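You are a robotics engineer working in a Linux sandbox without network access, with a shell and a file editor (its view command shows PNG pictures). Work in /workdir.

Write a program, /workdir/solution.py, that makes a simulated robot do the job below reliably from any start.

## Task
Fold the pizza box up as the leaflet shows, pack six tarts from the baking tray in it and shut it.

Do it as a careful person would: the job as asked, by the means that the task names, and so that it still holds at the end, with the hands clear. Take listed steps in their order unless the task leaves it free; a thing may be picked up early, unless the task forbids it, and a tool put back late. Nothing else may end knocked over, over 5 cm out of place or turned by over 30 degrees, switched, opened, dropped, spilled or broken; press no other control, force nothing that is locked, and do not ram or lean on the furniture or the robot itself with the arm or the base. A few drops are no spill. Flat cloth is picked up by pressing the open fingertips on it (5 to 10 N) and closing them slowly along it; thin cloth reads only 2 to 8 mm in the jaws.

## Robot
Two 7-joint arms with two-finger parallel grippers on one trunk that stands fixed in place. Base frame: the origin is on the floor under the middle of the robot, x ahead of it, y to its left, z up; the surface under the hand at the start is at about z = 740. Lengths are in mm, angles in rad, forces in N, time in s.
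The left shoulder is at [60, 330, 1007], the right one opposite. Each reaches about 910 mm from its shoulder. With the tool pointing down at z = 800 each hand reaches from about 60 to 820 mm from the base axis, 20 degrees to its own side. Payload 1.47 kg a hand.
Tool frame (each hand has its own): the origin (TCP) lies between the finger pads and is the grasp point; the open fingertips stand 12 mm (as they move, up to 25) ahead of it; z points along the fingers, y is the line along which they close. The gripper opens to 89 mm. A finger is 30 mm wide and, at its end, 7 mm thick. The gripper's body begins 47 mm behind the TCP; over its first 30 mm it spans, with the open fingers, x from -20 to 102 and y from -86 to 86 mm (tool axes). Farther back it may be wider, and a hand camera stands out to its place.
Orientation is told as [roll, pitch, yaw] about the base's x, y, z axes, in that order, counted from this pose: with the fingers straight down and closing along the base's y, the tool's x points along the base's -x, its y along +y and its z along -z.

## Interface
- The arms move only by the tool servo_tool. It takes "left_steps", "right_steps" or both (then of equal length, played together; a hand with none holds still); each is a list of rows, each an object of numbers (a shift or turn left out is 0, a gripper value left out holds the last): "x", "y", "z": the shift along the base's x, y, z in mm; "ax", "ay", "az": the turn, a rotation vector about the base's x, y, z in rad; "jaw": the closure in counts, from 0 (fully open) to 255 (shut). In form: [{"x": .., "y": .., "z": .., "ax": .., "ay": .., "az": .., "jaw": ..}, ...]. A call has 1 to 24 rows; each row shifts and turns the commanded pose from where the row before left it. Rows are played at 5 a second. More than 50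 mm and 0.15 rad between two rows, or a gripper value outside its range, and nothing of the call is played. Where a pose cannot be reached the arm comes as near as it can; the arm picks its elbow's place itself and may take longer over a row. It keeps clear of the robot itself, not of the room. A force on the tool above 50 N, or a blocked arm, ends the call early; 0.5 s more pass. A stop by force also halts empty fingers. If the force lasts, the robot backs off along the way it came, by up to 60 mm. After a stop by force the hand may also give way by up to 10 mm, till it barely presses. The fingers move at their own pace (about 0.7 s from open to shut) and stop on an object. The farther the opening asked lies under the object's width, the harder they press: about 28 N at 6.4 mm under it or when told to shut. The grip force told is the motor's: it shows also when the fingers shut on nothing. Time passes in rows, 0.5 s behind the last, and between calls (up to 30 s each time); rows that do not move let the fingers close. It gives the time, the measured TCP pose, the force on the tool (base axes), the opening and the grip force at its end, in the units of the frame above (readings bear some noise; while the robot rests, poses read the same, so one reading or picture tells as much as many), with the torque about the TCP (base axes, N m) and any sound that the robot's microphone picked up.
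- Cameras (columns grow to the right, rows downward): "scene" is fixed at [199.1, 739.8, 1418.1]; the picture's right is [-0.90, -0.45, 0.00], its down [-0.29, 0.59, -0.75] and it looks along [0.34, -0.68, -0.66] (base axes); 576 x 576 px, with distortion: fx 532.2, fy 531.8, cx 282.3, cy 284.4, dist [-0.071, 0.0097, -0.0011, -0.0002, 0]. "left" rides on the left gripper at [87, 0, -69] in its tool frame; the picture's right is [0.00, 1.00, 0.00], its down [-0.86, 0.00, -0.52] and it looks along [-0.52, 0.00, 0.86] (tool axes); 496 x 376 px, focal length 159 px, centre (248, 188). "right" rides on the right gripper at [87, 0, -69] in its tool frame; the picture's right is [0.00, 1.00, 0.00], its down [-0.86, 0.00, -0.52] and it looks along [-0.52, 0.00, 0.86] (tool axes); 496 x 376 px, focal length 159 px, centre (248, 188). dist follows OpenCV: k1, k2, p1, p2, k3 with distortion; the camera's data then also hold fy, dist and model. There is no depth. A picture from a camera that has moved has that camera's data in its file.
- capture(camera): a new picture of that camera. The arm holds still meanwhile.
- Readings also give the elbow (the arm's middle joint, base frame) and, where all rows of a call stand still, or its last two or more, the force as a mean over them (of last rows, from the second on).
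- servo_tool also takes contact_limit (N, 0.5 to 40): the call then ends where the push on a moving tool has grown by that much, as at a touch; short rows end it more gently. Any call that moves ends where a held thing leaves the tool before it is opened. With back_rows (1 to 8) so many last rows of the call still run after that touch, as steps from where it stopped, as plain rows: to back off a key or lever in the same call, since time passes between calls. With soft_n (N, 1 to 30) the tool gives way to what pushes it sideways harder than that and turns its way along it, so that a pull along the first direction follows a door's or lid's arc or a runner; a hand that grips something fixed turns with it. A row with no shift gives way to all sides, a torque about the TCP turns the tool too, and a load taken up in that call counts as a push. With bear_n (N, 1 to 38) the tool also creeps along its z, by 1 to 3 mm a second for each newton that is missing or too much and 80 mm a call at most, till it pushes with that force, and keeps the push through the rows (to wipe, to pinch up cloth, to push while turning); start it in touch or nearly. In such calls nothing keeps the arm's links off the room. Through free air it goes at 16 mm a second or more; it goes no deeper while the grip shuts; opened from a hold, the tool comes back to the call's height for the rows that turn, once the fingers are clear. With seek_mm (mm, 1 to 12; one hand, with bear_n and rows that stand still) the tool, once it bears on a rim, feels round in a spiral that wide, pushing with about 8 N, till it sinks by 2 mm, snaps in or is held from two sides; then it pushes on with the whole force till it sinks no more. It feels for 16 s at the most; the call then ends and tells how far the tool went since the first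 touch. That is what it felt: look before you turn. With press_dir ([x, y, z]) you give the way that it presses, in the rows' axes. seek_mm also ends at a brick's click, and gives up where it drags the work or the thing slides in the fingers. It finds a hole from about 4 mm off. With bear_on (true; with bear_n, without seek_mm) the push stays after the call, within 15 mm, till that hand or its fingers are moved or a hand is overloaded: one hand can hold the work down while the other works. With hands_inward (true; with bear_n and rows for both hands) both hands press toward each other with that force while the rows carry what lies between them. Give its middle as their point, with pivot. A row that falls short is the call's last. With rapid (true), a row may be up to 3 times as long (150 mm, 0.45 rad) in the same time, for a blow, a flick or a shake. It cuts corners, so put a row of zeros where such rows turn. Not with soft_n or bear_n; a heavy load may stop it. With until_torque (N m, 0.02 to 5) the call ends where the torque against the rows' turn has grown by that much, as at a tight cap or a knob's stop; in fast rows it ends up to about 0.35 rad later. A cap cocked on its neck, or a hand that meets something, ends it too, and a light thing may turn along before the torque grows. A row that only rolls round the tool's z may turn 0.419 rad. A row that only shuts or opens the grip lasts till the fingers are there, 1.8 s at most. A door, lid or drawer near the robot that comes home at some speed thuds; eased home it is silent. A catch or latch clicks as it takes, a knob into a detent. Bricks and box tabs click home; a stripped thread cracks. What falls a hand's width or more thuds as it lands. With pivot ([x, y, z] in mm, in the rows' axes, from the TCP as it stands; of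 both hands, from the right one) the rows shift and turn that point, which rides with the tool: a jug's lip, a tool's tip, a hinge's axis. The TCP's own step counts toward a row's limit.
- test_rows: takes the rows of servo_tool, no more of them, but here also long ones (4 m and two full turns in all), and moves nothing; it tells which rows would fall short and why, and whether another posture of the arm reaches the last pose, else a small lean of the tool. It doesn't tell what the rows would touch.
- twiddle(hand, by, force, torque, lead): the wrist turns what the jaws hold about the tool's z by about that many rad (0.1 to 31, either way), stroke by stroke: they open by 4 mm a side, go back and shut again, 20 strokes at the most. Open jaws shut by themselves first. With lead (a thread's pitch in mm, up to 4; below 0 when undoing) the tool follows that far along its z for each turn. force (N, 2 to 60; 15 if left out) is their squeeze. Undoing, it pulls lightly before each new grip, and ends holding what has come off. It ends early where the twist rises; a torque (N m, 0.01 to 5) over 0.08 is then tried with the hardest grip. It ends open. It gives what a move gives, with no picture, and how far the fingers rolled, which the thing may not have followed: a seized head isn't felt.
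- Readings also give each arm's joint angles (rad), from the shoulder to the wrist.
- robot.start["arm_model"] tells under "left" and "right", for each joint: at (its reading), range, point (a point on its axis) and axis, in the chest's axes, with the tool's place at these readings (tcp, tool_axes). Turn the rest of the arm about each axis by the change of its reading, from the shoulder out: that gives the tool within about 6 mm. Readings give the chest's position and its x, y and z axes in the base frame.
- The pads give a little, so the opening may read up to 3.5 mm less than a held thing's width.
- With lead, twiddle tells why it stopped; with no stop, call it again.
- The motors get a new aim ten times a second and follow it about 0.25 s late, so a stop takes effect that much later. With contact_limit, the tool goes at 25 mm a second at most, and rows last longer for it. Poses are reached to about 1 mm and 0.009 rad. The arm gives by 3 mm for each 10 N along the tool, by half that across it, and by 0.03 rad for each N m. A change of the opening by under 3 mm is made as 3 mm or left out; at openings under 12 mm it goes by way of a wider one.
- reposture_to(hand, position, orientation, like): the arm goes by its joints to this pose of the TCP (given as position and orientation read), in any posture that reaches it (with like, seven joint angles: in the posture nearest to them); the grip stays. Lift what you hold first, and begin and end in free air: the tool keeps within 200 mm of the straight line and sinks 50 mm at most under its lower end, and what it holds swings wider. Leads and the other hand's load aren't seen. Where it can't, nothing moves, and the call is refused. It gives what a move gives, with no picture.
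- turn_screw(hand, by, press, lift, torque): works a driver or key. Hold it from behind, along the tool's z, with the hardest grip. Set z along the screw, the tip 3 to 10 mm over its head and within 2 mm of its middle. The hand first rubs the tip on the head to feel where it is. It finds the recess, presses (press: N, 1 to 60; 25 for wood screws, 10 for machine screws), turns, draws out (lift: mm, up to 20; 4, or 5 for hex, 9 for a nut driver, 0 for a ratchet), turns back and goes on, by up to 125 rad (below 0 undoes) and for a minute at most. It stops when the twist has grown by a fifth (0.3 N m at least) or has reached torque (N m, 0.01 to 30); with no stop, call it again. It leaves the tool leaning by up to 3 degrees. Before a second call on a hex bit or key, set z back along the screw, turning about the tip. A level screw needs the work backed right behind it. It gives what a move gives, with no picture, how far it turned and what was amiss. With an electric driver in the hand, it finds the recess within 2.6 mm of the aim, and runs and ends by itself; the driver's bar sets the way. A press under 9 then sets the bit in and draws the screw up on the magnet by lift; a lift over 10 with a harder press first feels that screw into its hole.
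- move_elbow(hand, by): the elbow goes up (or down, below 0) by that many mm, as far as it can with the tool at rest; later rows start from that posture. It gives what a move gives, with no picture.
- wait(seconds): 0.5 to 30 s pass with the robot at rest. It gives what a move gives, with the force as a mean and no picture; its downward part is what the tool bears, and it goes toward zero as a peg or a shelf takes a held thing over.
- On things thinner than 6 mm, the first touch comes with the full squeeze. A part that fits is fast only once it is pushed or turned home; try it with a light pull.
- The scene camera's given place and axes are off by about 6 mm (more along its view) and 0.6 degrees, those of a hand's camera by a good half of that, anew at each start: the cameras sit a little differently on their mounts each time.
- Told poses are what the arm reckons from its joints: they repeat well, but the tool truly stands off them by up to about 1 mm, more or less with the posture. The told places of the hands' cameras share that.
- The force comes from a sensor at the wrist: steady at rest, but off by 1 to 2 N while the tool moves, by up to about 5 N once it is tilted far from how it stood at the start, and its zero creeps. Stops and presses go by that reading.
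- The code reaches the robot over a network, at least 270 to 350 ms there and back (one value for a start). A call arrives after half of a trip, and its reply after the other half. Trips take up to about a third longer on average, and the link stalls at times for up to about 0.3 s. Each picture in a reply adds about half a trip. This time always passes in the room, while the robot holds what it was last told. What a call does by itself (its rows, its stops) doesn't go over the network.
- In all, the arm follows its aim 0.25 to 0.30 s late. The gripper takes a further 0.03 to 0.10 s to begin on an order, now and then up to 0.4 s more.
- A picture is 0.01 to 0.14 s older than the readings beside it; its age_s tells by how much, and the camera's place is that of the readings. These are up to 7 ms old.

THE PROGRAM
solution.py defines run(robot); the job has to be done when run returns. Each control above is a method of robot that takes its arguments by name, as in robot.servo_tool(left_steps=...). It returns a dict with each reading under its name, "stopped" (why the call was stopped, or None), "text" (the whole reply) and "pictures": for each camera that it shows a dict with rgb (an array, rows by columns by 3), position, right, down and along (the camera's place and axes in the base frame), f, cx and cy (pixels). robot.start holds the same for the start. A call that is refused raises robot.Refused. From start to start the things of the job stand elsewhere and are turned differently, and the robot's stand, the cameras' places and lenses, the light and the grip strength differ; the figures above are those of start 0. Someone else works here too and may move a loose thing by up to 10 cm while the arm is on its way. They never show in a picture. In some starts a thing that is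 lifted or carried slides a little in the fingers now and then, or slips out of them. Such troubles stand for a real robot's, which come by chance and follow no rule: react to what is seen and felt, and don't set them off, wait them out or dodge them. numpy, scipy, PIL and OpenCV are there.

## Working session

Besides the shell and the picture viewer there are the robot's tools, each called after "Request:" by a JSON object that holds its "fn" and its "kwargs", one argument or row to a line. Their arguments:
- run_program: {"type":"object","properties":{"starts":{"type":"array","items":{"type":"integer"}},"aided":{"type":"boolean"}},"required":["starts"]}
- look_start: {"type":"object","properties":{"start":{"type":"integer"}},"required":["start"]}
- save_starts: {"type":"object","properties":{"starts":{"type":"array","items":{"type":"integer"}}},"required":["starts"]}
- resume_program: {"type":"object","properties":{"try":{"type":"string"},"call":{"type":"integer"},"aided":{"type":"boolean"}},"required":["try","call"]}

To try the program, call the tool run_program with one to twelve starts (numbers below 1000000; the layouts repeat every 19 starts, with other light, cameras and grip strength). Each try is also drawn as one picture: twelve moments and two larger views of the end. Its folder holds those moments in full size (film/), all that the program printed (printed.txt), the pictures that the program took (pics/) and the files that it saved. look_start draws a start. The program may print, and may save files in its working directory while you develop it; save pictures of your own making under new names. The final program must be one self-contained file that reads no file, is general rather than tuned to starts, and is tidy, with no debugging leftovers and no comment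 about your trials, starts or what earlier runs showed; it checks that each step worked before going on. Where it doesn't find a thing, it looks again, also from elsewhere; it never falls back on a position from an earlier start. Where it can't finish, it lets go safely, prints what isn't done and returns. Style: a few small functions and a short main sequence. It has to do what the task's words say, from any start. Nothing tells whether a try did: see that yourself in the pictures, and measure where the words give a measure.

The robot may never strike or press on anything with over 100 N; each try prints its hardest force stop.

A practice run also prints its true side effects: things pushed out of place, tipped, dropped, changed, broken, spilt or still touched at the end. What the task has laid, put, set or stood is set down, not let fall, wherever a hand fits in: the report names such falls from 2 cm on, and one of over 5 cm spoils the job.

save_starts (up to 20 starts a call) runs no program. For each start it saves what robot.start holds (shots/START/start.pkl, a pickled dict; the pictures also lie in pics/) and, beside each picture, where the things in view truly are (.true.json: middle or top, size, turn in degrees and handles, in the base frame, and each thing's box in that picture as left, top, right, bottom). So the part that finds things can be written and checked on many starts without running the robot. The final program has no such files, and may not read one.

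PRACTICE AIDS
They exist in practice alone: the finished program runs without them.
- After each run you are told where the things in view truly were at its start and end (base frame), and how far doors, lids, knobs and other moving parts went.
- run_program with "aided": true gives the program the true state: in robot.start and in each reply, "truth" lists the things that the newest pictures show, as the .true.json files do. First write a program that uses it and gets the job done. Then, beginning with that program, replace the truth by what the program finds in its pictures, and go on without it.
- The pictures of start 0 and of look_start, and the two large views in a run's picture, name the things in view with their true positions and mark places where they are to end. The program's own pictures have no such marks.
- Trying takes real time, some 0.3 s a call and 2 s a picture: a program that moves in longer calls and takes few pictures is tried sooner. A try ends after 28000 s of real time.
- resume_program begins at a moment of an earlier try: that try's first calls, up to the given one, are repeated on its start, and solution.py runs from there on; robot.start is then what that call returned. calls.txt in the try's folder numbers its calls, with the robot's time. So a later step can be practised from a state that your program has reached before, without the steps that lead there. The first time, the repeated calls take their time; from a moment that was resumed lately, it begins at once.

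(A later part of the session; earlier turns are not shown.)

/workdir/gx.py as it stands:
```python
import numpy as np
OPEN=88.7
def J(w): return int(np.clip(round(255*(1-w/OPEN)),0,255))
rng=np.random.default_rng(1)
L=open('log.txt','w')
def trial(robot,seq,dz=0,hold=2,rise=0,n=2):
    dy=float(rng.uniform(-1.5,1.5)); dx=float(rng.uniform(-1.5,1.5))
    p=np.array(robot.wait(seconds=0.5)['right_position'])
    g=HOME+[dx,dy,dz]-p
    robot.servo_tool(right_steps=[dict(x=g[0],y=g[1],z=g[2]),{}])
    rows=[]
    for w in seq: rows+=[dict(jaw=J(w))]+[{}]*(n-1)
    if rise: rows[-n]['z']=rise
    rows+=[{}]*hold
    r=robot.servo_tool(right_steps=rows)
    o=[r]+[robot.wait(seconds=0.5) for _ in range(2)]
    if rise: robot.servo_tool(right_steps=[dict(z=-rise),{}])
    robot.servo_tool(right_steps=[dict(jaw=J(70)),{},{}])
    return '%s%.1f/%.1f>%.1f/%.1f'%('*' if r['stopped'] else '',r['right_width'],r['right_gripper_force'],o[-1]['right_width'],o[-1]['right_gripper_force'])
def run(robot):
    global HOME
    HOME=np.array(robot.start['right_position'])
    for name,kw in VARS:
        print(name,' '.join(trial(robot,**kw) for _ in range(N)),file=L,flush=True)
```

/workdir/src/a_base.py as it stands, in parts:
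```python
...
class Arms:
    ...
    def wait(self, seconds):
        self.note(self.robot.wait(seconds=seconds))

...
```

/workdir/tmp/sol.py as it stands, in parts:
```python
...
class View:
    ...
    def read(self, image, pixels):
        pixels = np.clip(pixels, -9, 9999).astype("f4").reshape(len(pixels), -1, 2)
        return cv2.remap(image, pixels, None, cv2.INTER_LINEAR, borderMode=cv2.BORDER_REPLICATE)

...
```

Request:
{"fn": "resume_program", "kwargs": {
  "try": "110_start240016",
  "call": 385
}}

```text
start 240016: the program ran to its end; ended at 1615 s after 476 calls; force stops 0; side effects: tart broken; picture: runs/113_start240016/film.png
truly, at the start (base frame, mm): pizza box middle [637.0, 188.0, 741.0], turned -27.0 degrees; tart middle [541.0, -202.0, 754.0], turned 144.0 degrees; pizza box inside top [638.0, 190.0, 743.0], turned -27.0 degrees; tart middle [624.0, -206.0, 754.0], turned -102.0 degrees; tart middle [708.0, -210.0, 754.0], turned 12.0 degrees; tart middle [545.0, -119.0, 754.0], turned 87.0 degrees; tart middle [628.0, -123.0, 754.0], turned -159.0 degrees; tart middle [712.0, -127.0, 754.0], turned -45.0 degrees; pizza box left front ear middle [474.0, 129.0, 741.0], turned to -0.0 degrees (shut 90.0, open 0.0); pizza box wall top middle [569.0, 54.0, 741.0], turned to 0.0 degrees (shut 90.0, open 0.0); pizza box inner wall middle [557.0, 32.0, 741.0], turned to 0.0 degrees (shut 90.0, open 0.0); pizza box front wall middle [581.0, 77.0, 741.0], turned to -0.0 degrees (shut 90.0, open 0.0); pizza box left side middle [531.0, 242.0, 741.0], turned to 0.0 degrees (shut 90.0, open 0.0); pizza box right front ear middle [685.0, 21.0, 741.0], turned to -0.0 degrees (shut 90.0, open 0.0); pizza box left back ear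 middle [588.0, 352.0, 741.0], turned to 0.0 degrees (shut 90.0, open 0.0); baking tray middle [626.0, -164.0, 744.0], turned 87.0 degrees
truly, at the end (base frame, mm): pizza box middle [439.0, 64.0, 741.0], turned 0.0 degrees; tart middle [497.0, 114.0, 753.0], turned 144.0 degrees; pizza box inside top [439.0, 66.0, 743.0], turned 0.0 degrees; tart middle [383.0, 114.0, 753.0], turned 86.0 degrees; tart middle [439.0, 94.0, 753.0], turned -102.0 degrees; tart middle [495.0, 39.0, 753.0], turned -158.0 degrees; tart middle [384.0, 38.0, 753.0], turned 12.0 degrees; tart middle [722.0, -131.0, 754.0], turned -46.0 degrees; baking tray middle [628.0, -186.0, 744.0], turned 87.0 degrees; pizza box lid flap middle [439.0, 364.0, 890.0], turned to 60.3 degrees (shut 90.0, open 0.0); pizza box leaflet middle [907.0, -5.0, 873.0], turned -91.0 degrees; rinse arm middle [655.0, -360.0, 762.0], turned 0.0 degrees; pizza box left lid wing middle [346.0, 278.0, 834.0], turned to 86.0 degrees (shut 90.0, open 0.0); pizza box lid middle [439.0, 285.0, 818.0], turned to 3.0 degrees (shut 90.0, open 0.0); pizza box right side middle [535.0, 65.0, 764.0], turned to 90.0 degrees (shut 90.0, open 0.0); pizza box right lid wing middle [532.0, 278.0, 834.0], turned to 85.5 degrees (shut 90.0, open 0.0)
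truly, parts that move: pizza box left front ear turns from 90 (shut) to 0 (open) degrees: -0 at the start, -0 to -0 on the way, -0 at the end; pizza box wall top turns from 90 (shut) to 0 (open) degrees: 0 at the start, 0 to 0 on the way, 0 at the end; pizza box inner wall turns from 90 (shut) to 0 (open) degrees: 0 at the start, 0 to 0 on the way, 0 at the end; pizza box front wall turns from 90 (shut) to 0 (open) degrees: -0 at the start, -0 to -0 on the way, -0 at the end; pizza box left side turns from 90 (shut) to 0 (open) degrees: 0 at the start, 0 to 0 on the way, 0 at the end; pizza box right front ear turns from 90 (shut) to 0 (open) degrees: -0 at the start, -0 to -0 on the way, -0 at the end; pizza box left back ear turns from 90 (shut) to 0 (open) degrees: 0 at the start, 0 to 0 on the way, 0 at the end; pizza box lid flap turns from 90 (shut) to 0 (open) degrees: 60.3 at the start, 60.3 to 60.3 on the way, 60.3 at the end
```

```bash
cd /workdir && cat $(ls -d runs/* | tail -1)/log.txt
```

```text
base *47.6/0.7>45.2/1.4 44.1/1.6>44.1/1.1 44.1/1.5>44.1/1.6 *46.0/2.3>43.7/1.7 44.1/2.3>44.1/1.7 *45.6/1.1>45.6/0.5 44.1/1.5>44.1/1.6
one  *45.2/0.9>45.2/1.3 44.1/1.7>44.1/1.7 44.1/1.4>44.1/1.3 *45.2/2.1>44.9/1.2 44.1/1.3>44.1/1.3 44.1/1.2>44.1/1.5 44.1/1.9>44.1/1.6
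52   43.7/1.7>43.7/1.7 44.9/0.9>45.2/1.6 44.1/2.1>44.1/1.8 43.3/2.2>43.3/2.4 44.9/1.2>44.9/1.2 *45.2/1.3>45.2/1.0 *46.0/2.5>44.9/1.0
45.5 44.9/1.3>44.9/1.5 44.9/1.4>44.9/1.4 45.2/1.5>45.2/1.3 44.9/1.2>44.9/1.1 44.9/1.3>44.9/1.2 44.9/0.8>44.9/1.0 44.9/0.9>44.9/1.1
46.2 *46.8/0.4>46.8/0.1 *46.8/0.1>47.2/0.7 46.4/0.4>46.4/0.8 *46.4/0.5>46.0/0.1 46.4/0.3>46.4/0.6 *46.4/0.3>46.4/0.8 46.4/0.6>46.4/0.4
dz-4 *45.6/4.1>44.9/1.0 *44.9/1.2>44.9/1.1 44.1/2.4>44.1/1.6 41.3/16.7>44.5/0.1 45.6/3.1>45.6/3.1 45.6/4.7>45.2/3.8 *53.0/0.7>56.2/0.4
dz+4 44.1/1.4>44.1/1.4 44.1/2.2>44.1/1.5 *45.2/2.2>44.9/1.1 *45.6/2.2>45.2/0.8 44.1/1.5>44.1/1.2 44.1/1.3>44.1/2.2 44.1/1.3>44.1/1.7
dz+8 *46.4/0.0>44.9/1.8 *46.8/0.0>44.5/1.7 44.9/1.2>44.9/1.5 *46.8/0.0>45.2/2.3 *47.2/0.0>43.7/1.3 44.1/1.8>44.1/1.3 *45.6/2.2>44.9/1.3
rise 44.1/2.3>44.1/1.5 44.1/1.2>44.1/1.3 *45.6/3.5>44.9/0.9 *46.0/2.3>44.9/0.6 44.1/2.4>44.1/2.3 44.9/1.2>44.9/1.5 *45.2/0.8>45.2/1.0
sink 44.5/2.9>44.5/2.3 *45.6/3.3>44.9/0.9 *44.9/0.8>45.2/0.7 45.2/2.4>45.2/1.8 44.5/2.9>44.5/2.6 *45.6/1.1>45.6/1.0 45.2/2.1>45.2/2.0
43.5 *44.5/2.5>44.1/0.9 *46.0/0.4>43.7/2.1 *42.5/17.0>44.5/1.1 *44.5/2.2>44.1/1.8 *44.5/1.8>44.1/1.5 42.9/3.1>42.9/2.7 *44.5/3.2>44.1/1.3
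```

```bash
cd /workdir && python3 - <<'E'
s=open('gx.py').read()
s=s.replace("""    if rise: robot.servo_tool(right_steps=[dict(z=-rise),{}])
""","""    lift=''
    if LIFT:
        f0=o[-1]['right_wrist_force'][2]
        q=robot.servo_tool(right_steps=[dict(z=6),{}]); q2=robot.wait(seconds=0.5)
        lift='^%.1f%s'%(q2['right_gripper_force'],'!' if q['stopped'] else '')
        robot.servo_tool(right_steps=[dict(z=-3),dict(z=-3)])
""").replace("o[-1]['right_gripper_force'])","o[-1]['right_gripper_force'])+lift").replace("def run(","LIFT=False\ndef run(")
open('gx.py','w').write(s)
E
cat gx.py > solution.py; cat >> solution.py <<'E'
N=5; LIFT=True
VARS=[('%.1f'%w,dict(seq=(w+7,w+3.5,w))) for w in (50,49,48.3,47.6,47,46.5,46,45.5)]+[('47.6',dict(seq=(54.6,51.1,47.6)))]
E
```

```text
(no output)
```

Request:
{"fn": "resume_program", "kwargs": {
  "try": "110_start240016",
  "call": 385
}}

```text
start 240016: the program ran to its end; ended at 1443 s after 405 calls; force stops 0; side effects: none; picture: runs/114_start240016/film.png
truly, at the start (base frame, mm): pizza box middle [637.0, 188.0, 741.0], turned -27.0 degrees; tart middle [541.0, -202.0, 754.0], turned 144.0 degrees; pizza box inside top [638.0, 190.0, 743.0], turned -27.0 degrees; tart middle [624.0, -206.0, 754.0], turned -102.0 degrees; tart middle [708.0, -210.0, 754.0], turned 12.0 degrees; tart middle [545.0, -119.0, 754.0], turned 87.0 degrees; tart middle [628.0, -123.0, 754.0], turned -159.0 degrees; tart middle [712.0, -127.0, 754.0], turned -45.0 degrees; pizza box left front ear middle [474.0, 129.0, 741.0], turned to -0.0 degrees (shut 90.0, open 0.0); pizza box wall top middle [569.0, 54.0, 741.0], turned to 0.0 degrees (shut 90.0, open 0.0); pizza box inner wall middle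 [557.0, 32.0, 741.0], turned to 0.0 degrees (shut 90.0, open 0.0); pizza box front wall middle [581.0, 77.0, 741.0], turned to -0.0 degrees (shut 90.0, open 0.0); pizza box left side middle [531.0, 242.0, 741.0], turned to 0.0 degrees (shut 90.0, open 0.0); pizza box right front ear middle [685.0, 21.0, 741.0], turned to -0.0 degrees (shut 90.0, open 0.0); pizza box left back ear middle [588.0, 352.0, 741.0], turned to 0.0 degrees (shut 90.0, open 0.0); baking tray middle [626.0, -164.0, 744.0], turned 87.0 degrees
truly, at the end (base frame, mm): pizza box middle [439.0, 64.0, 741.0], turned 0.0 degrees; tart middle [497.0, 114.0, 753.0], turned 144.0 degrees; pizza box inside top [439.0, 66.0, 743.0], turned 0.0 degrees; tart middle [383.0, 114.0, 753.0], turned 86.0 degrees; tart middle [439.0, 94.0, 753.0], turned -102.0 degrees; tart middle [495.0, 39.0, 753.0], turned -158.0 degrees; tart middle [384.0, 38.0, 753.0], turned 12.0 degrees; tart middle [716.0, -128.0, 754.0], turned -45.0 degrees; baking tray middle [627.0, -163.0, 744.0], turned 88.0 degrees; pizza box lid flap middle [439.0, 364.0, 890.0], turned to 60.3 degrees (shut 90.0, open 0.0); pizza box leaflet middle [907.0, -5.0, 873.0], turned -91.0 degrees; rinse arm middle [655.0, -360.0, 762.0], turned 0.0 degrees; pizza box left lid wing middle [346.0, 278.0, 834.0], turned to 86.0 degrees (shut 90.0, open 0.0); pizza box lid middle [439.0, 285.0, 818.0], turned to 3.0 degrees (shut 90.0, open 0.0); pizza box right side middle [535.0, 65.0, 764.0], turned to 90.0 degrees (shut 90.0, open 0.0); pizza box right lid wing middle [532.0, 278.0, 834.0], turned to 85.5 degrees (shut 90.0, open 0.0)
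truly, parts that move: pizza box left front ear turns from 90 (shut) to 0 (open) degrees: -0 at the start, -0 to -0 on the way, -0 at the end; pizza box wall top turns from 90 (shut) to 0 (open) degrees: 0 at the start, 0 to 0 on the way, 0 at the end; pizza box inner wall turns from 90 (shut) to 0 (open) degrees: 0 at the start, 0 to 0 on the way, 0 at the end; pizza box front wall turns from 90 (shut) to 0 (open) degrees: -0 at the start, -0 to -0 on the way, -0 at the end; pizza box left side turns from 90 (shut) to 0 (open) degrees: 0 at the start, 0 to 0 on the way, 0 at the end; pizza box right front ear turns from 90 (shut) to 0 (open) degrees: -0 at the start, -0 to -0 on the way, -0 at the end; pizza box left back ear turns from 90 (shut) to 0 (open) degrees: 0 at the start, 0 to 0 on the way, 0 at the end; pizza box lid flap turns from 90 (shut) to 0 (open) degrees: 60.3 at the start, 60.3 to 60.3 on the way, 60.3 at the end
```

```bash
cd /workdir && cat $(ls -d runs/* | tail -1)/log.txt
```

```text
50.0 49.9/0.8>49.9/0.6^0.2 50.3/0.9>50.3/0.6^0.1 50.3/0.5>50.3/0.6^0.3 50.7/0.6>50.7/1.4^0.6 50.7/1.0>50.7/0.4^0.8
49.0 49.1/0.2>49.1/1.1^0.3 49.5/1.1>49.5/0.9^0.4 48.0/0.9>48.0/1.5^0.7 49.1/0.7>49.1/0.7^1.1 48.0/1.6>48.0/0.8^0.8
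48.3 48.4/1.2>48.4/0.9^1.3 48.8/0.6>48.8/0.8^1.0 48.8/0.4>48.8/0.7^1.0 48.0/1.5>48.0/1.2^1.3 47.2/1.8>47.2/0.9^1.2
47.6 *48.8/3.4>48.0/1.2^1.0 *48.4/2.1>48.4/1.0^1.2 47.2/2.1>47.2/1.6^1.8 *48.8/3.2>48.0/1.3^1.2 *48.8/0.8>48.4/1.0^1.0
47.0 *47.2/1.7>47.2/1.1^1.4 45.6/1.9>45.6/2.8^2.2 45.6/2.4>45.6/2.1^1.7 *47.2/1.3>47.2/1.2^1.0 46.4/1.8>46.4/1.6^1.5
46.5 44.9/3.1>44.9/3.0^2.3 44.9/2.7>45.2/2.7^2.4 45.2/2.5>45.6/2.0^2.4 *49.1/0.7>46.4/1.6^2.0 *47.2/0.6>47.2/1.1^1.3
46.0 *46.8/1.1>46.8/1.2^1.1 *48.8/1.1>44.9/2.3^2.4 44.5/2.7>44.5/2.8^2.6 *46.4/2.1>46.4/1.6^2.1 *55.8/0.3>46.4/1.9^1.2
45.5 *48.0/1.1>45.6/2.5^2.1 44.5/2.7>44.5/3.2^2.8 44.1/2.7>44.5/2.7^3.0 44.1/2.9>44.1/3.0^2.8 *48.4/1.3>46.4/1.4^1.3
47.6 47.6/0.7>47.6/0.7^0.0 48.0/1.1>48.0/0.7^0.6 47.2/1.0>47.2/1.2^1.2 47.2/1.2>47.2/0.8^1.0 47.2/0.9>47.2/0.8^1.0
```

```bash
cd /workdir && cat src/*.py > solution.py && cmp solution.py clean_v3.py && wc -l solution.py && cat src/f_lid.py
```

```text
1463 solution.py


# ------------------------------------------------------------------------- the lid, wings and flap

WALL_MIDDLE = -98.0      # the v of the double front wall's middle


def with_front_at(box, x, y, yaw):
    return replace(box, x=x + WALL_MIDDLE * sin(yaw), y=y - WALL_MIDDLE * cos(yaw), yaw=yaw)


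def grip_front(job):
    """Take the box by its front wall with the right hand."""
    arms = job.arms
    for _ in attempts("the front wall cannot be gripped", 4):
        if job.holder == "right":
            return
        box = job.measure("right")
        grip = Pose(box.at(0, WALL_MIDDLE, 14 + tip_length(9)), box.facing(180), 40.0)
        arms.settle("right", grip.shifted(UP * 50))
        if arms.go("right", grip, touch=6, step=10):
            arms.go("right", grip.opened(0), count=4)
        if 6 < arms.width("right") < 13:
            job.holder = "right"
        else:
            release_front(job)


def release_front(job):
    job.holder = None
    job.arms.go("right", job.arms.aim["right"].opened(40), count=3)
    job.arms.go("right", job.arms.aim["right"].shifted(UP * 70), step=25)


def carrying(job, target):
    """The pose of the right hand that brings the box it holds to target."""
    grip, box = job.arms.aim["right"], job.box
    rotation = target.axes @ box.axes.T
    return Pose(target.at(0, 0) + rotation @ (grip.tcp - box.at(0, 0)), rotation @ grip.axes, 0.0)


def carry(job, x, y, yaw):
    grip_front(job)
    target = with_front_at(job.box, x, y, yaw)
    job.arms.go("right", carrying(job, target), step=15, count=int(abs(yaw - job.box.yaw) / 2) + 1)
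    job.box = target


def tip_box(job, tilt):
    for angle in np.linspace(job.box.tilt, tilt, 6)[1:]:
        target = replace(job.box, tilt=angle)
        job.arms.go("right", carrying(job, target), count=2)
        job.box = target


def lid_place(job):
    return 535.0, max(160.0, tray_edge(job) + 75)


def pinching(box, name, u, v, slant, opening, back=0.0):
    """The left hand's jaws round a panel, tips at (u, v), pointing to the front but for slant."""
    axes = box.panel(name)[0] @ turn("z", slant) @ attitude(180, -90)
    return Pose(box.on(name, u, v) - axes[:, 2] * (tip_length(CARD) + back), axes, opening)


def pinch(job, grip):
    """Shut the left hand's jaws at this pose. True if they hold card."""
    job.arms.go("left", grip.opened(0), count=5)
    return 1.5 < job.arms.width("left") < 6


def raise_lid(job):
    """Tip the box so that the flap comes off the table, pinch the flap and swing the back wall up."""
    arms = job.arms

    def at_flap(box, opening=0.0, back=0.0):
        return pinching(box, "flap", 0, FLAP_EDGE - 20, 0, opening, back)

    def swing(back, lid, tilt):
        target = replace(job.box, tilt=tilt).folded({"back": back, "lid": lid})
        arms.move({"left": [at_flap(target)], "right": [carrying(job, target)]}, count=4)
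        job.box = target

    arms.go("left", tip_at(job.box.at(0, 200, 260), job.box.facing(180)))
    arms.go_home("left")
    carry(job, *lid_place(job), 25)
    for _ in attempts("the back wall does not stay raised", 4):
        box = job.measure("left", "back")
        if box.fold("back") > 22:
            return
        tip_box(job, 15)
        job.box = job.box.folded({"back": box.fold("back") - 3, "lid": -2.0})
        arms.go("left", Pose(box.at(0, 450, 220), box.facing(180, -45), 80), at_flap(job.box, 80, 60))
        arms.settle("left", at_flap(job.box, 80))
        if not pinch(job, at_flap(job.box)):
            arms.go("left", at_flap(job.box, 80), at_flap(job.box, 80, 60), count=4)
            tip_box(job, 0)
            continue
        swing(5, 3, 10)
        swing(13, 5, 5)
        for back in (20, 35, 50, 65, 80, 90):
            swing(back, 8, 0)
        arms.wait(6)
        arms.go("left", *[at_flap(job.box.folded({"back": back, "lid": lid}))
                          for back, lid in ((80, 6), (70, 4), (60, 2), (48, 0))], count=2)
        job.box = job.box.folded({"back": 48.0, "lid": 0.0})
        arms.go("left", at_flap(job.box, 60), at_flap(job.box, 60, 60), count=4)
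        job.box = job.box.folded({"back": 35.0, "lid": 4.0})


class Bend(NamedTuple):
    """How a wing or the flap is folded."""
    name: object
    grip: tuple          # u, v and slant of the pinch
    top: float           # bent to this angle for `dwell` seconds, it will rest at `rest`
    dwell: float
    rest: float
    yaws: tuple          # the box is turned meanwhile, which keeps the left arm within its reach


BENDS = (Bend(("wing", FAR), (118.4, 275, -70), 146, 8, 86, (46, 30)),
         Bend(("wing", NEAR), (-119.4, 290, 60), 146, 8, 86, (-10, -2)),
         Bend("flap", (0, FLAP_EDGE - 18, 0), 115, 0.5, 60, (25, 25)))


def bend_panel(job, bend):
    """Pinch a panel, bend it over and let it go at the angle at which it will rest."""
    arms, first, now = job.arms, job.box, job.box.fold(bend.name)
    x, y, _ = first.at(0, WALL_MIDDLE)

    def swing(start, end):
        angles = np.linspace(start, end, int(abs(end - start) / 6) + 2)
        yaws = first.yaw - bend.yaws[0] + np.interp(angles, (now, bend.top), bend.yaws)
        boxes = [with_front_at(first, x, y, yaw).folded({bend.name: angle}) for angle, yaw in zip(angles, yaws)]
        arms.move({"left": [pinching(box, bend.name, *bend.grip, 0) for box in boxes],
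                   "right": [carrying(job, box) for box in boxes]})
        job.box = boxes[-1]

    def at(opening, back=0.0):
        return pinching(job.box, bend.name, *bend.grip, opening, back)

    arms.go("left", at(70, 35).shifted(UP * 90), step=30)
    arms.settle("left", at(70, 35), at(70), step=25)
    if pinch(job, at(70)):
        swing(now, bend.top)
        arms.wait(bend.dwell)
        swing(bend.top, bend.rest)
    arms.go("left", at(30), count=3)
    arms.go("left", at(30, 100), step=25)


def fold_wings_and_flap(job):
    for bend in BENDS:
        for _ in attempts("a wing or the flap does not stay folded", 4):
            if job.box.fold(bend.name) > bend.rest - 12:
                break
            job.arms.go_home("left")
            carry(job, *lid_place(job), bend.yaws[0])
            job.measure("left", "back", bend.name)
            bend_panel(job, bend)
            job.measure("left", "back", bend.name)


def set_by_tray(job):
    carry(job, 440, tray_edge(job) + 40, 0)
    release_front(job)


# ------------------------------------------------------------------------------------------- tarts

SLOTS = [(56, 50), (-56, 50), (0, 30), (56, -25), (-56, -25), (0, -45)]
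AROUND, HOLDING, LETTING_GO = 70.0, 44.5, 60.0      # the jaws' openings at a tart
CARRIED = 55.0           # a tart lifted so high clears the walls


def tart_axes(*places):
    """Fingers down, leaning away from the robot as far as it takes to reach all these places."""
    for lean in (0, 8, 16, 24, 32):
        axes = attitude(180, 0, -lean)
        wrists = [at_tart(place, axes, 75, AROUND).tcp - WRIST * axes[:, 2] for place in places]
        if all(np.linalg.norm(wrist - SHOULDER["right"]) < REACH for wrist in wrists):
            break
    return axes


def at_tart(place, axes, height, opening):
    """The pose that has a tart between the jaws, when it is so high above this place on the tray."""
    tips = 8 + FINGER * abs(axes[2, 0])
    centre = np.r_[place[:2], TABLE + 18 + height]
    return Pose(centre + axes[:, 2] * ((18 - tips) / -axes[2, 2] - tip_length(TART)), axes, opening)


def finger_room(box, tart, others, twist):
    """How clear the open fingers stay of the other tarts and the walls, with the hand turned so."""
    corners = [tart + turn("z", twist) @ [x, y, 0] for x in (-FINGER, 0, FINGER) for y in (-39, 39)]
    gaps = [np.linalg.norm((corner - other)[:2]) - TART / 2 - 4 for corner in corners for other in others]
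    walls = [abs(np.abs((corner - box.at(0, 0)) @ box.axes)[:2].max() - HALF_U) - 18 for corner in corners]
    return min(gaps + walls)


def choose_tart(box, tarts, packed):
    """The tart that is easiest to take, and the turn of the hand for it."""
    def ease(choice):
        tart, twist = choice
        others = [other for other in tarts + packed if other is not tart]
        return min(finger_room(box, tart, others, twist), 5) - abs(twist) / 30 - tart[0] / 1000

    return max(((tart, twist) for tart in tarts for twist in range(-75, 76, 15)), key=ease)


def grips_tart(arms, squeeze):
    return 38 < arms.width("right") < 54 and arms.squeeze("right") > squeeze


def holds_tart(arms):
    """The grip force flickers on soft pastry, so a low reading is only believed if it lasts."""
    for _ in range(4):
        if grips_tart(arms, 0.45):
            return True
        arms.wait(0.5)
    return False


def take_tart(job, tart, axes):
    """Follow a tart down by eye, take it gently and lift it. True if it has come along."""
    arms = job.arms
    for height in (75, 28):
        arms.go("right", *[at_tart(tart, axes, height, AROUND)] * 2, step=30)
        seen = [found for found in find_tarts(job.view("right"), tart, 60) if near(found, [tart], 22)]
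        if not seen:
            return False
        tart = seen[0]
    if not arms.go("right", at_tart(tart, axes, 25, AROUND), at_tart(tart, axes, 0, AROUND), step=4, touch=2.5):
        return False
    job.source = at_tart(tart, axes, 0, HOLDING)
    arms.go("right", *[job.source.opened(HOLDING + gap) for gap in (10.5, 7, 3.5, 0, 0)], count=2)
    if not grips_tart(arms, 0.9):
        arms.go("right", job.source.opened(AROUND), count=3)
        return False
    arms.go("right", job.source.shifted(UP * CARRIED), step=15)
    if not holds_tart(arms):
        print("A tart has slipped out of the jaws; looking for it.")
        return False
    return True


def set_tart(job, slots, axes):
    """Set the tart down in the first of these slots that is clear."""
    arms = job.arms
    for slot in slots:
        goal = job.box.at(*slot)
        arms.go("right", *[at_tart(goal, axes, height, HOLDING) for height in (CARRIED, 28)], step=25)
        arms.go("right", at_tart(goal, axes, -3, HOLDING), step=5, touch=3)
        if arms.pose("right").tcp[2] < at_tart(goal, axes, 11, HOLDING).tcp[2] or not holds_tart(arms):
            arms.go("right", arms.aim["right"].opened(LETTING_GO), count=3)
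            return
        arms.go("right", at_tart(goal, axes, CARRIED, HOLDING), step=15)
    raise Trouble("there is no room for a tart")


def check_box(job):
    """Look into the box. Returns its free slots, the tarts in it and those of them that lie astray."""
    box = job.measure("right")
    packed = [tart for tart in find_tarts(job.view("right"), box.at(0, 0), 130) if box.holds(tart)]
    free = [slot for slot in SLOTS if not near(box.at(*slot), packed, 16)]
    return free, packed, [tart for tart in packed if not near(tart, [box.at(*slot) for slot in SLOTS], 16)]


def behind_lid(box):
    """Where the left hand waits."""
    return Pose(box.at(-30, 360, 290), box.facing(180, -35), SLACK)


def pack_tarts(job):
    arms = job.arms
    arms.go("left", behind_lid(job.box))
    for _ in attempts("not all six tarts are packed", 18):
        pose = arms.aim["right"]
        arms.go("right", pose.shifted(UP * max(0, TABLE + 110 - pose.tcp[2])), step=25)
        free, packed, astray = check_box(job)
        if not free:
            return
        tarts = astray or survey(job, len(free))
        if tarts:
            tart, twist = choose_tart(job.box, tarts, packed)
            axes = tart_axes(tart, job.box.at(*free[0]))
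            if take_tart(job, tart, turn("z", twist) @ axes):
                set_tart(job, free, axes)


# ---------------------------------------------------------------------------------------- shutting

# From open to shut; in the last state but one the flap lies on the front wall.
LID_STATES = [{"back": back, "lid": lid, "flap": 86 if lid > 90 else 54} for back, lid in (
    (31, 0), (38, 6), (45, 14), (50, 24), (55, 33), (60, 42), (63, 50), (66, 56), (69, 60), (75, 61),
    (81, 65), (85, 71), (88, 78), (89, 86), (87, 93))]
# The angles of the back wall and the lid, where the finger pushes, and how the hand leans.
LID_STAGES = [(42, 6, 170, 55), (55, 9, 165, 48), (70, 13, 155, 40), (85, 18, 145, 32), (90, 28, 130, 26),
              (90, 36, 120, 22), (90, 42, 110, 20), (90, 48, 100, 20), (90, 54, 90, 20), (90, 60, 82, 20)]


def pushing_lid(box, back, lid, reach, lean, opening=0.0):
    """The left hand's front finger on the lid's outside, `reach` from the lid's crease."""
    box = box.folded({"back": back, "lid": lid})
    axes, inward = box.facing(180, -lean), box.panel("lid")[0][:, 2]
    corners = [(0, 0, 0), (0, 7, 0), (0, 13, -5)] + [(0, -7, 0)] * (opening == 0)
    proud = max(inward @ axes @ corner for corner in corners)
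    return tip_at(box.on("lid", 0, LID_CREASE + reach, -CARD / 2 - proud), axes, opening, opening / 2)


def swing_lid(job):
    """Push the lid over from wherever it stands, until its flap hangs above the front wall."""
    arms, box = job.arms, job.box
    back, lid = box.fold("back"), box.fold("lid")
    stages = [stage for stage in LID_STAGES if stage[0] + stage[1] > back + lid + 5] or LID_STAGES[-1:]
    (_, _, reach, lean), behind = stages[0], -box.panel("lid")[0][:, 2]
    arms.go("left", behind_lid(box).opened(0),
            pushing_lid(box, back, lid, reach + 15, lean).shifted(behind * 40),
            pushing_lid(box, back, lid, reach + 2, lean).shifted(behind * 12))
    arms.go("left", *[pushing_lid(box, *stage) for stage in stages], count=3)
    arms.go("left", *[pushing_lid(box, 90, 60, 80, 20, opening) for opening in range(15, 86, 7)])
    arms.go("left", pushing_lid(box, 90, 65, 79, 20, 85), count=3)


def tuck_flap(job):
    """Push the flap in with a finger of the right hand while the left one lowers the lid."""
    arms, box = job.arms, job.box

    def tucking(v, height):
        return tip_at(box.at(0, v, height), box.facing(180, 45), 60, 30)

    arms.move({"right": [tucking(-135, 88)], "left": [pushing_lid(box, 90, 75, 79, 20, 85)]}, count=5)
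    arms.go("right", *[tucking(v, height) for v, height in (
        (-108, 83), (-101, 79), (-94, 77), (-88, 75), (-82, 75), (-77, 75))], count=3)
    for lid, v, height in ((78, -79, 67), (81, -81, 60), (84, -83, 57)):
        arms.move({"right": [tucking(v, height)], "left": [pushing_lid(box, 90, lid, 78, 20, 85)]}, count=3)
    arms.go("right", tucking(-100, 58), tucking(-130, 75), count=3)


def lift_flap(job):
    """Get under a flap that lies on the front wall, and raise it above the wall."""
    job.arms.go("right", *[tip_at(job.box.at(0, v, height), job.box.facing(180, 45), 0) for v, height in (
        (-170, 90), (-145, 18), (-112, 18), (-110, 53), (-110, 53), (-150, 53))], count=4)


def press_lid(job):
    """Press the lid home and take both hands away."""
    arms, box = job.arms, job.box
    arms.go("left", *[pushing_lid(box, 90, lid, 77, 16, 85) for lid in (86, 89, 91, 93)], count=3)
    arms.wait(3)
    leave = pushing_lid(box, 90, 90, 70, 16, 85)
    arms.go("left", leave.shifted(UP * 10), leave.shifted(UP * 100), count=3)
    arms.move({"left": [behind_lid(box)], "right": [arms.aim["right"].shifted(box.way(0, -70, 75))]})


def shut_lid(job):
    """Shut the lid with the left hand, while the right one steadies the box by its front wall."""
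    arms = job.arms
    for _ in attempts("the lid does not stay shut", 4):
        box = job.measure("right", states=LID_STATES)
        down = box.fold("back") + box.fold("lid") > 168
        if down and box.fold("flap") > 75:
            return
        if down:
            swing_lid(job)
            lift_flap(job)
        else:
            arms.land("right", tip_at(box.at(0, -94, RIM + 5), box.facing(180, 45), 0), 12, 40)
            swing_lid(job)
            rest = arms.pose("right").opened(0)
            arms.go("right", rest.shifted(box.way(0, -3, 3)), rest.shifted(box.way(0, -45, 15)), count=3)
        tuck_flap(job)
        press_lid(job)


# ----------------------------------------------------------------------------------------- the job

def put_back(job):
    """Set the tart in the right hand down where it was taken."""
    arms, source = job.arms, job.source
    here = arms.pose("right").opened(HOLDING)
    high = source.shifted(UP * CARRIED)
    arms.go("right", here._replace(tcp=np.r_[here.tcp[:2], high.tcp[2]]), high, step=20)
    arms.go("right", source, step=5, touch=3)
    arms.go("right", arms.aim["right"].opened(LETTING_GO), count=3)


def let_go(job):
    """Free both hands from whatever they were doing, the one that holds the box last."""
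    arms = job.arms
    for hand in sorted(HANDS, key=lambda hand: hand == job.holder):
        with suppress(Trouble, job.robot.Refused):
            if hand == "right" and job.box and job.box.tilt:
                tip_box(job, 0)
            if hand == "right" and job.source and holds_tart(arms):
                put_back(job)
        with suppress(Trouble, job.robot.Refused):
            pose = arms.pose(hand).shifted(UP * 2)
            if 1.5 < pose.opening < 15 and arms.squeeze(hand) > 10:
                pose = pose.opened(30)
            back = pose.shifted(-90 * pose.axes[:, 2])
            arms.go(hand, pose, count=4)
            arms.go(hand, back, back.shifted(UP * max(0, TABLE + 250 - back.tcp[2])), step=25)
    for hand in reversed(HANDS):
        arms.go_home(hand)
    job.holder = None
    job.box = job.box and replace(job.box, tilt=0.0)


def persist(job, step):
    """Do a step, and begin it anew with free hands where it fails. True once it has worked."""
    for _ in range(6):
        try:
            step(job)
            return True
        except (Trouble, job.robot.Refused) as trouble:
            print("Letting go:", trouble)
            let_go(job)
    return False


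STEPS = (("bring the blank into reach", bring_blank), ("fold the sides up", fold_sides),
         ("fold the ears in", fold_ears), ("fold and lock the front wall", fold_front),
         ("raise the back wall", raise_lid), ("fold the wings and the flap", fold_wings_and_flap),
         ("set the box by the tray", set_by_tray), ("pack the tarts", pack_tarts), ("shut the lid", shut_lid))


def run(robot):
    job = Job(robot)
    for number, (_, step) in enumerate(STEPS):
        if not persist(job, step):
            print("Not done:", ", ".join(name for name, _ in STEPS[number:]))
            return
    print("The box is folded, packed with six tarts and shut.")
```

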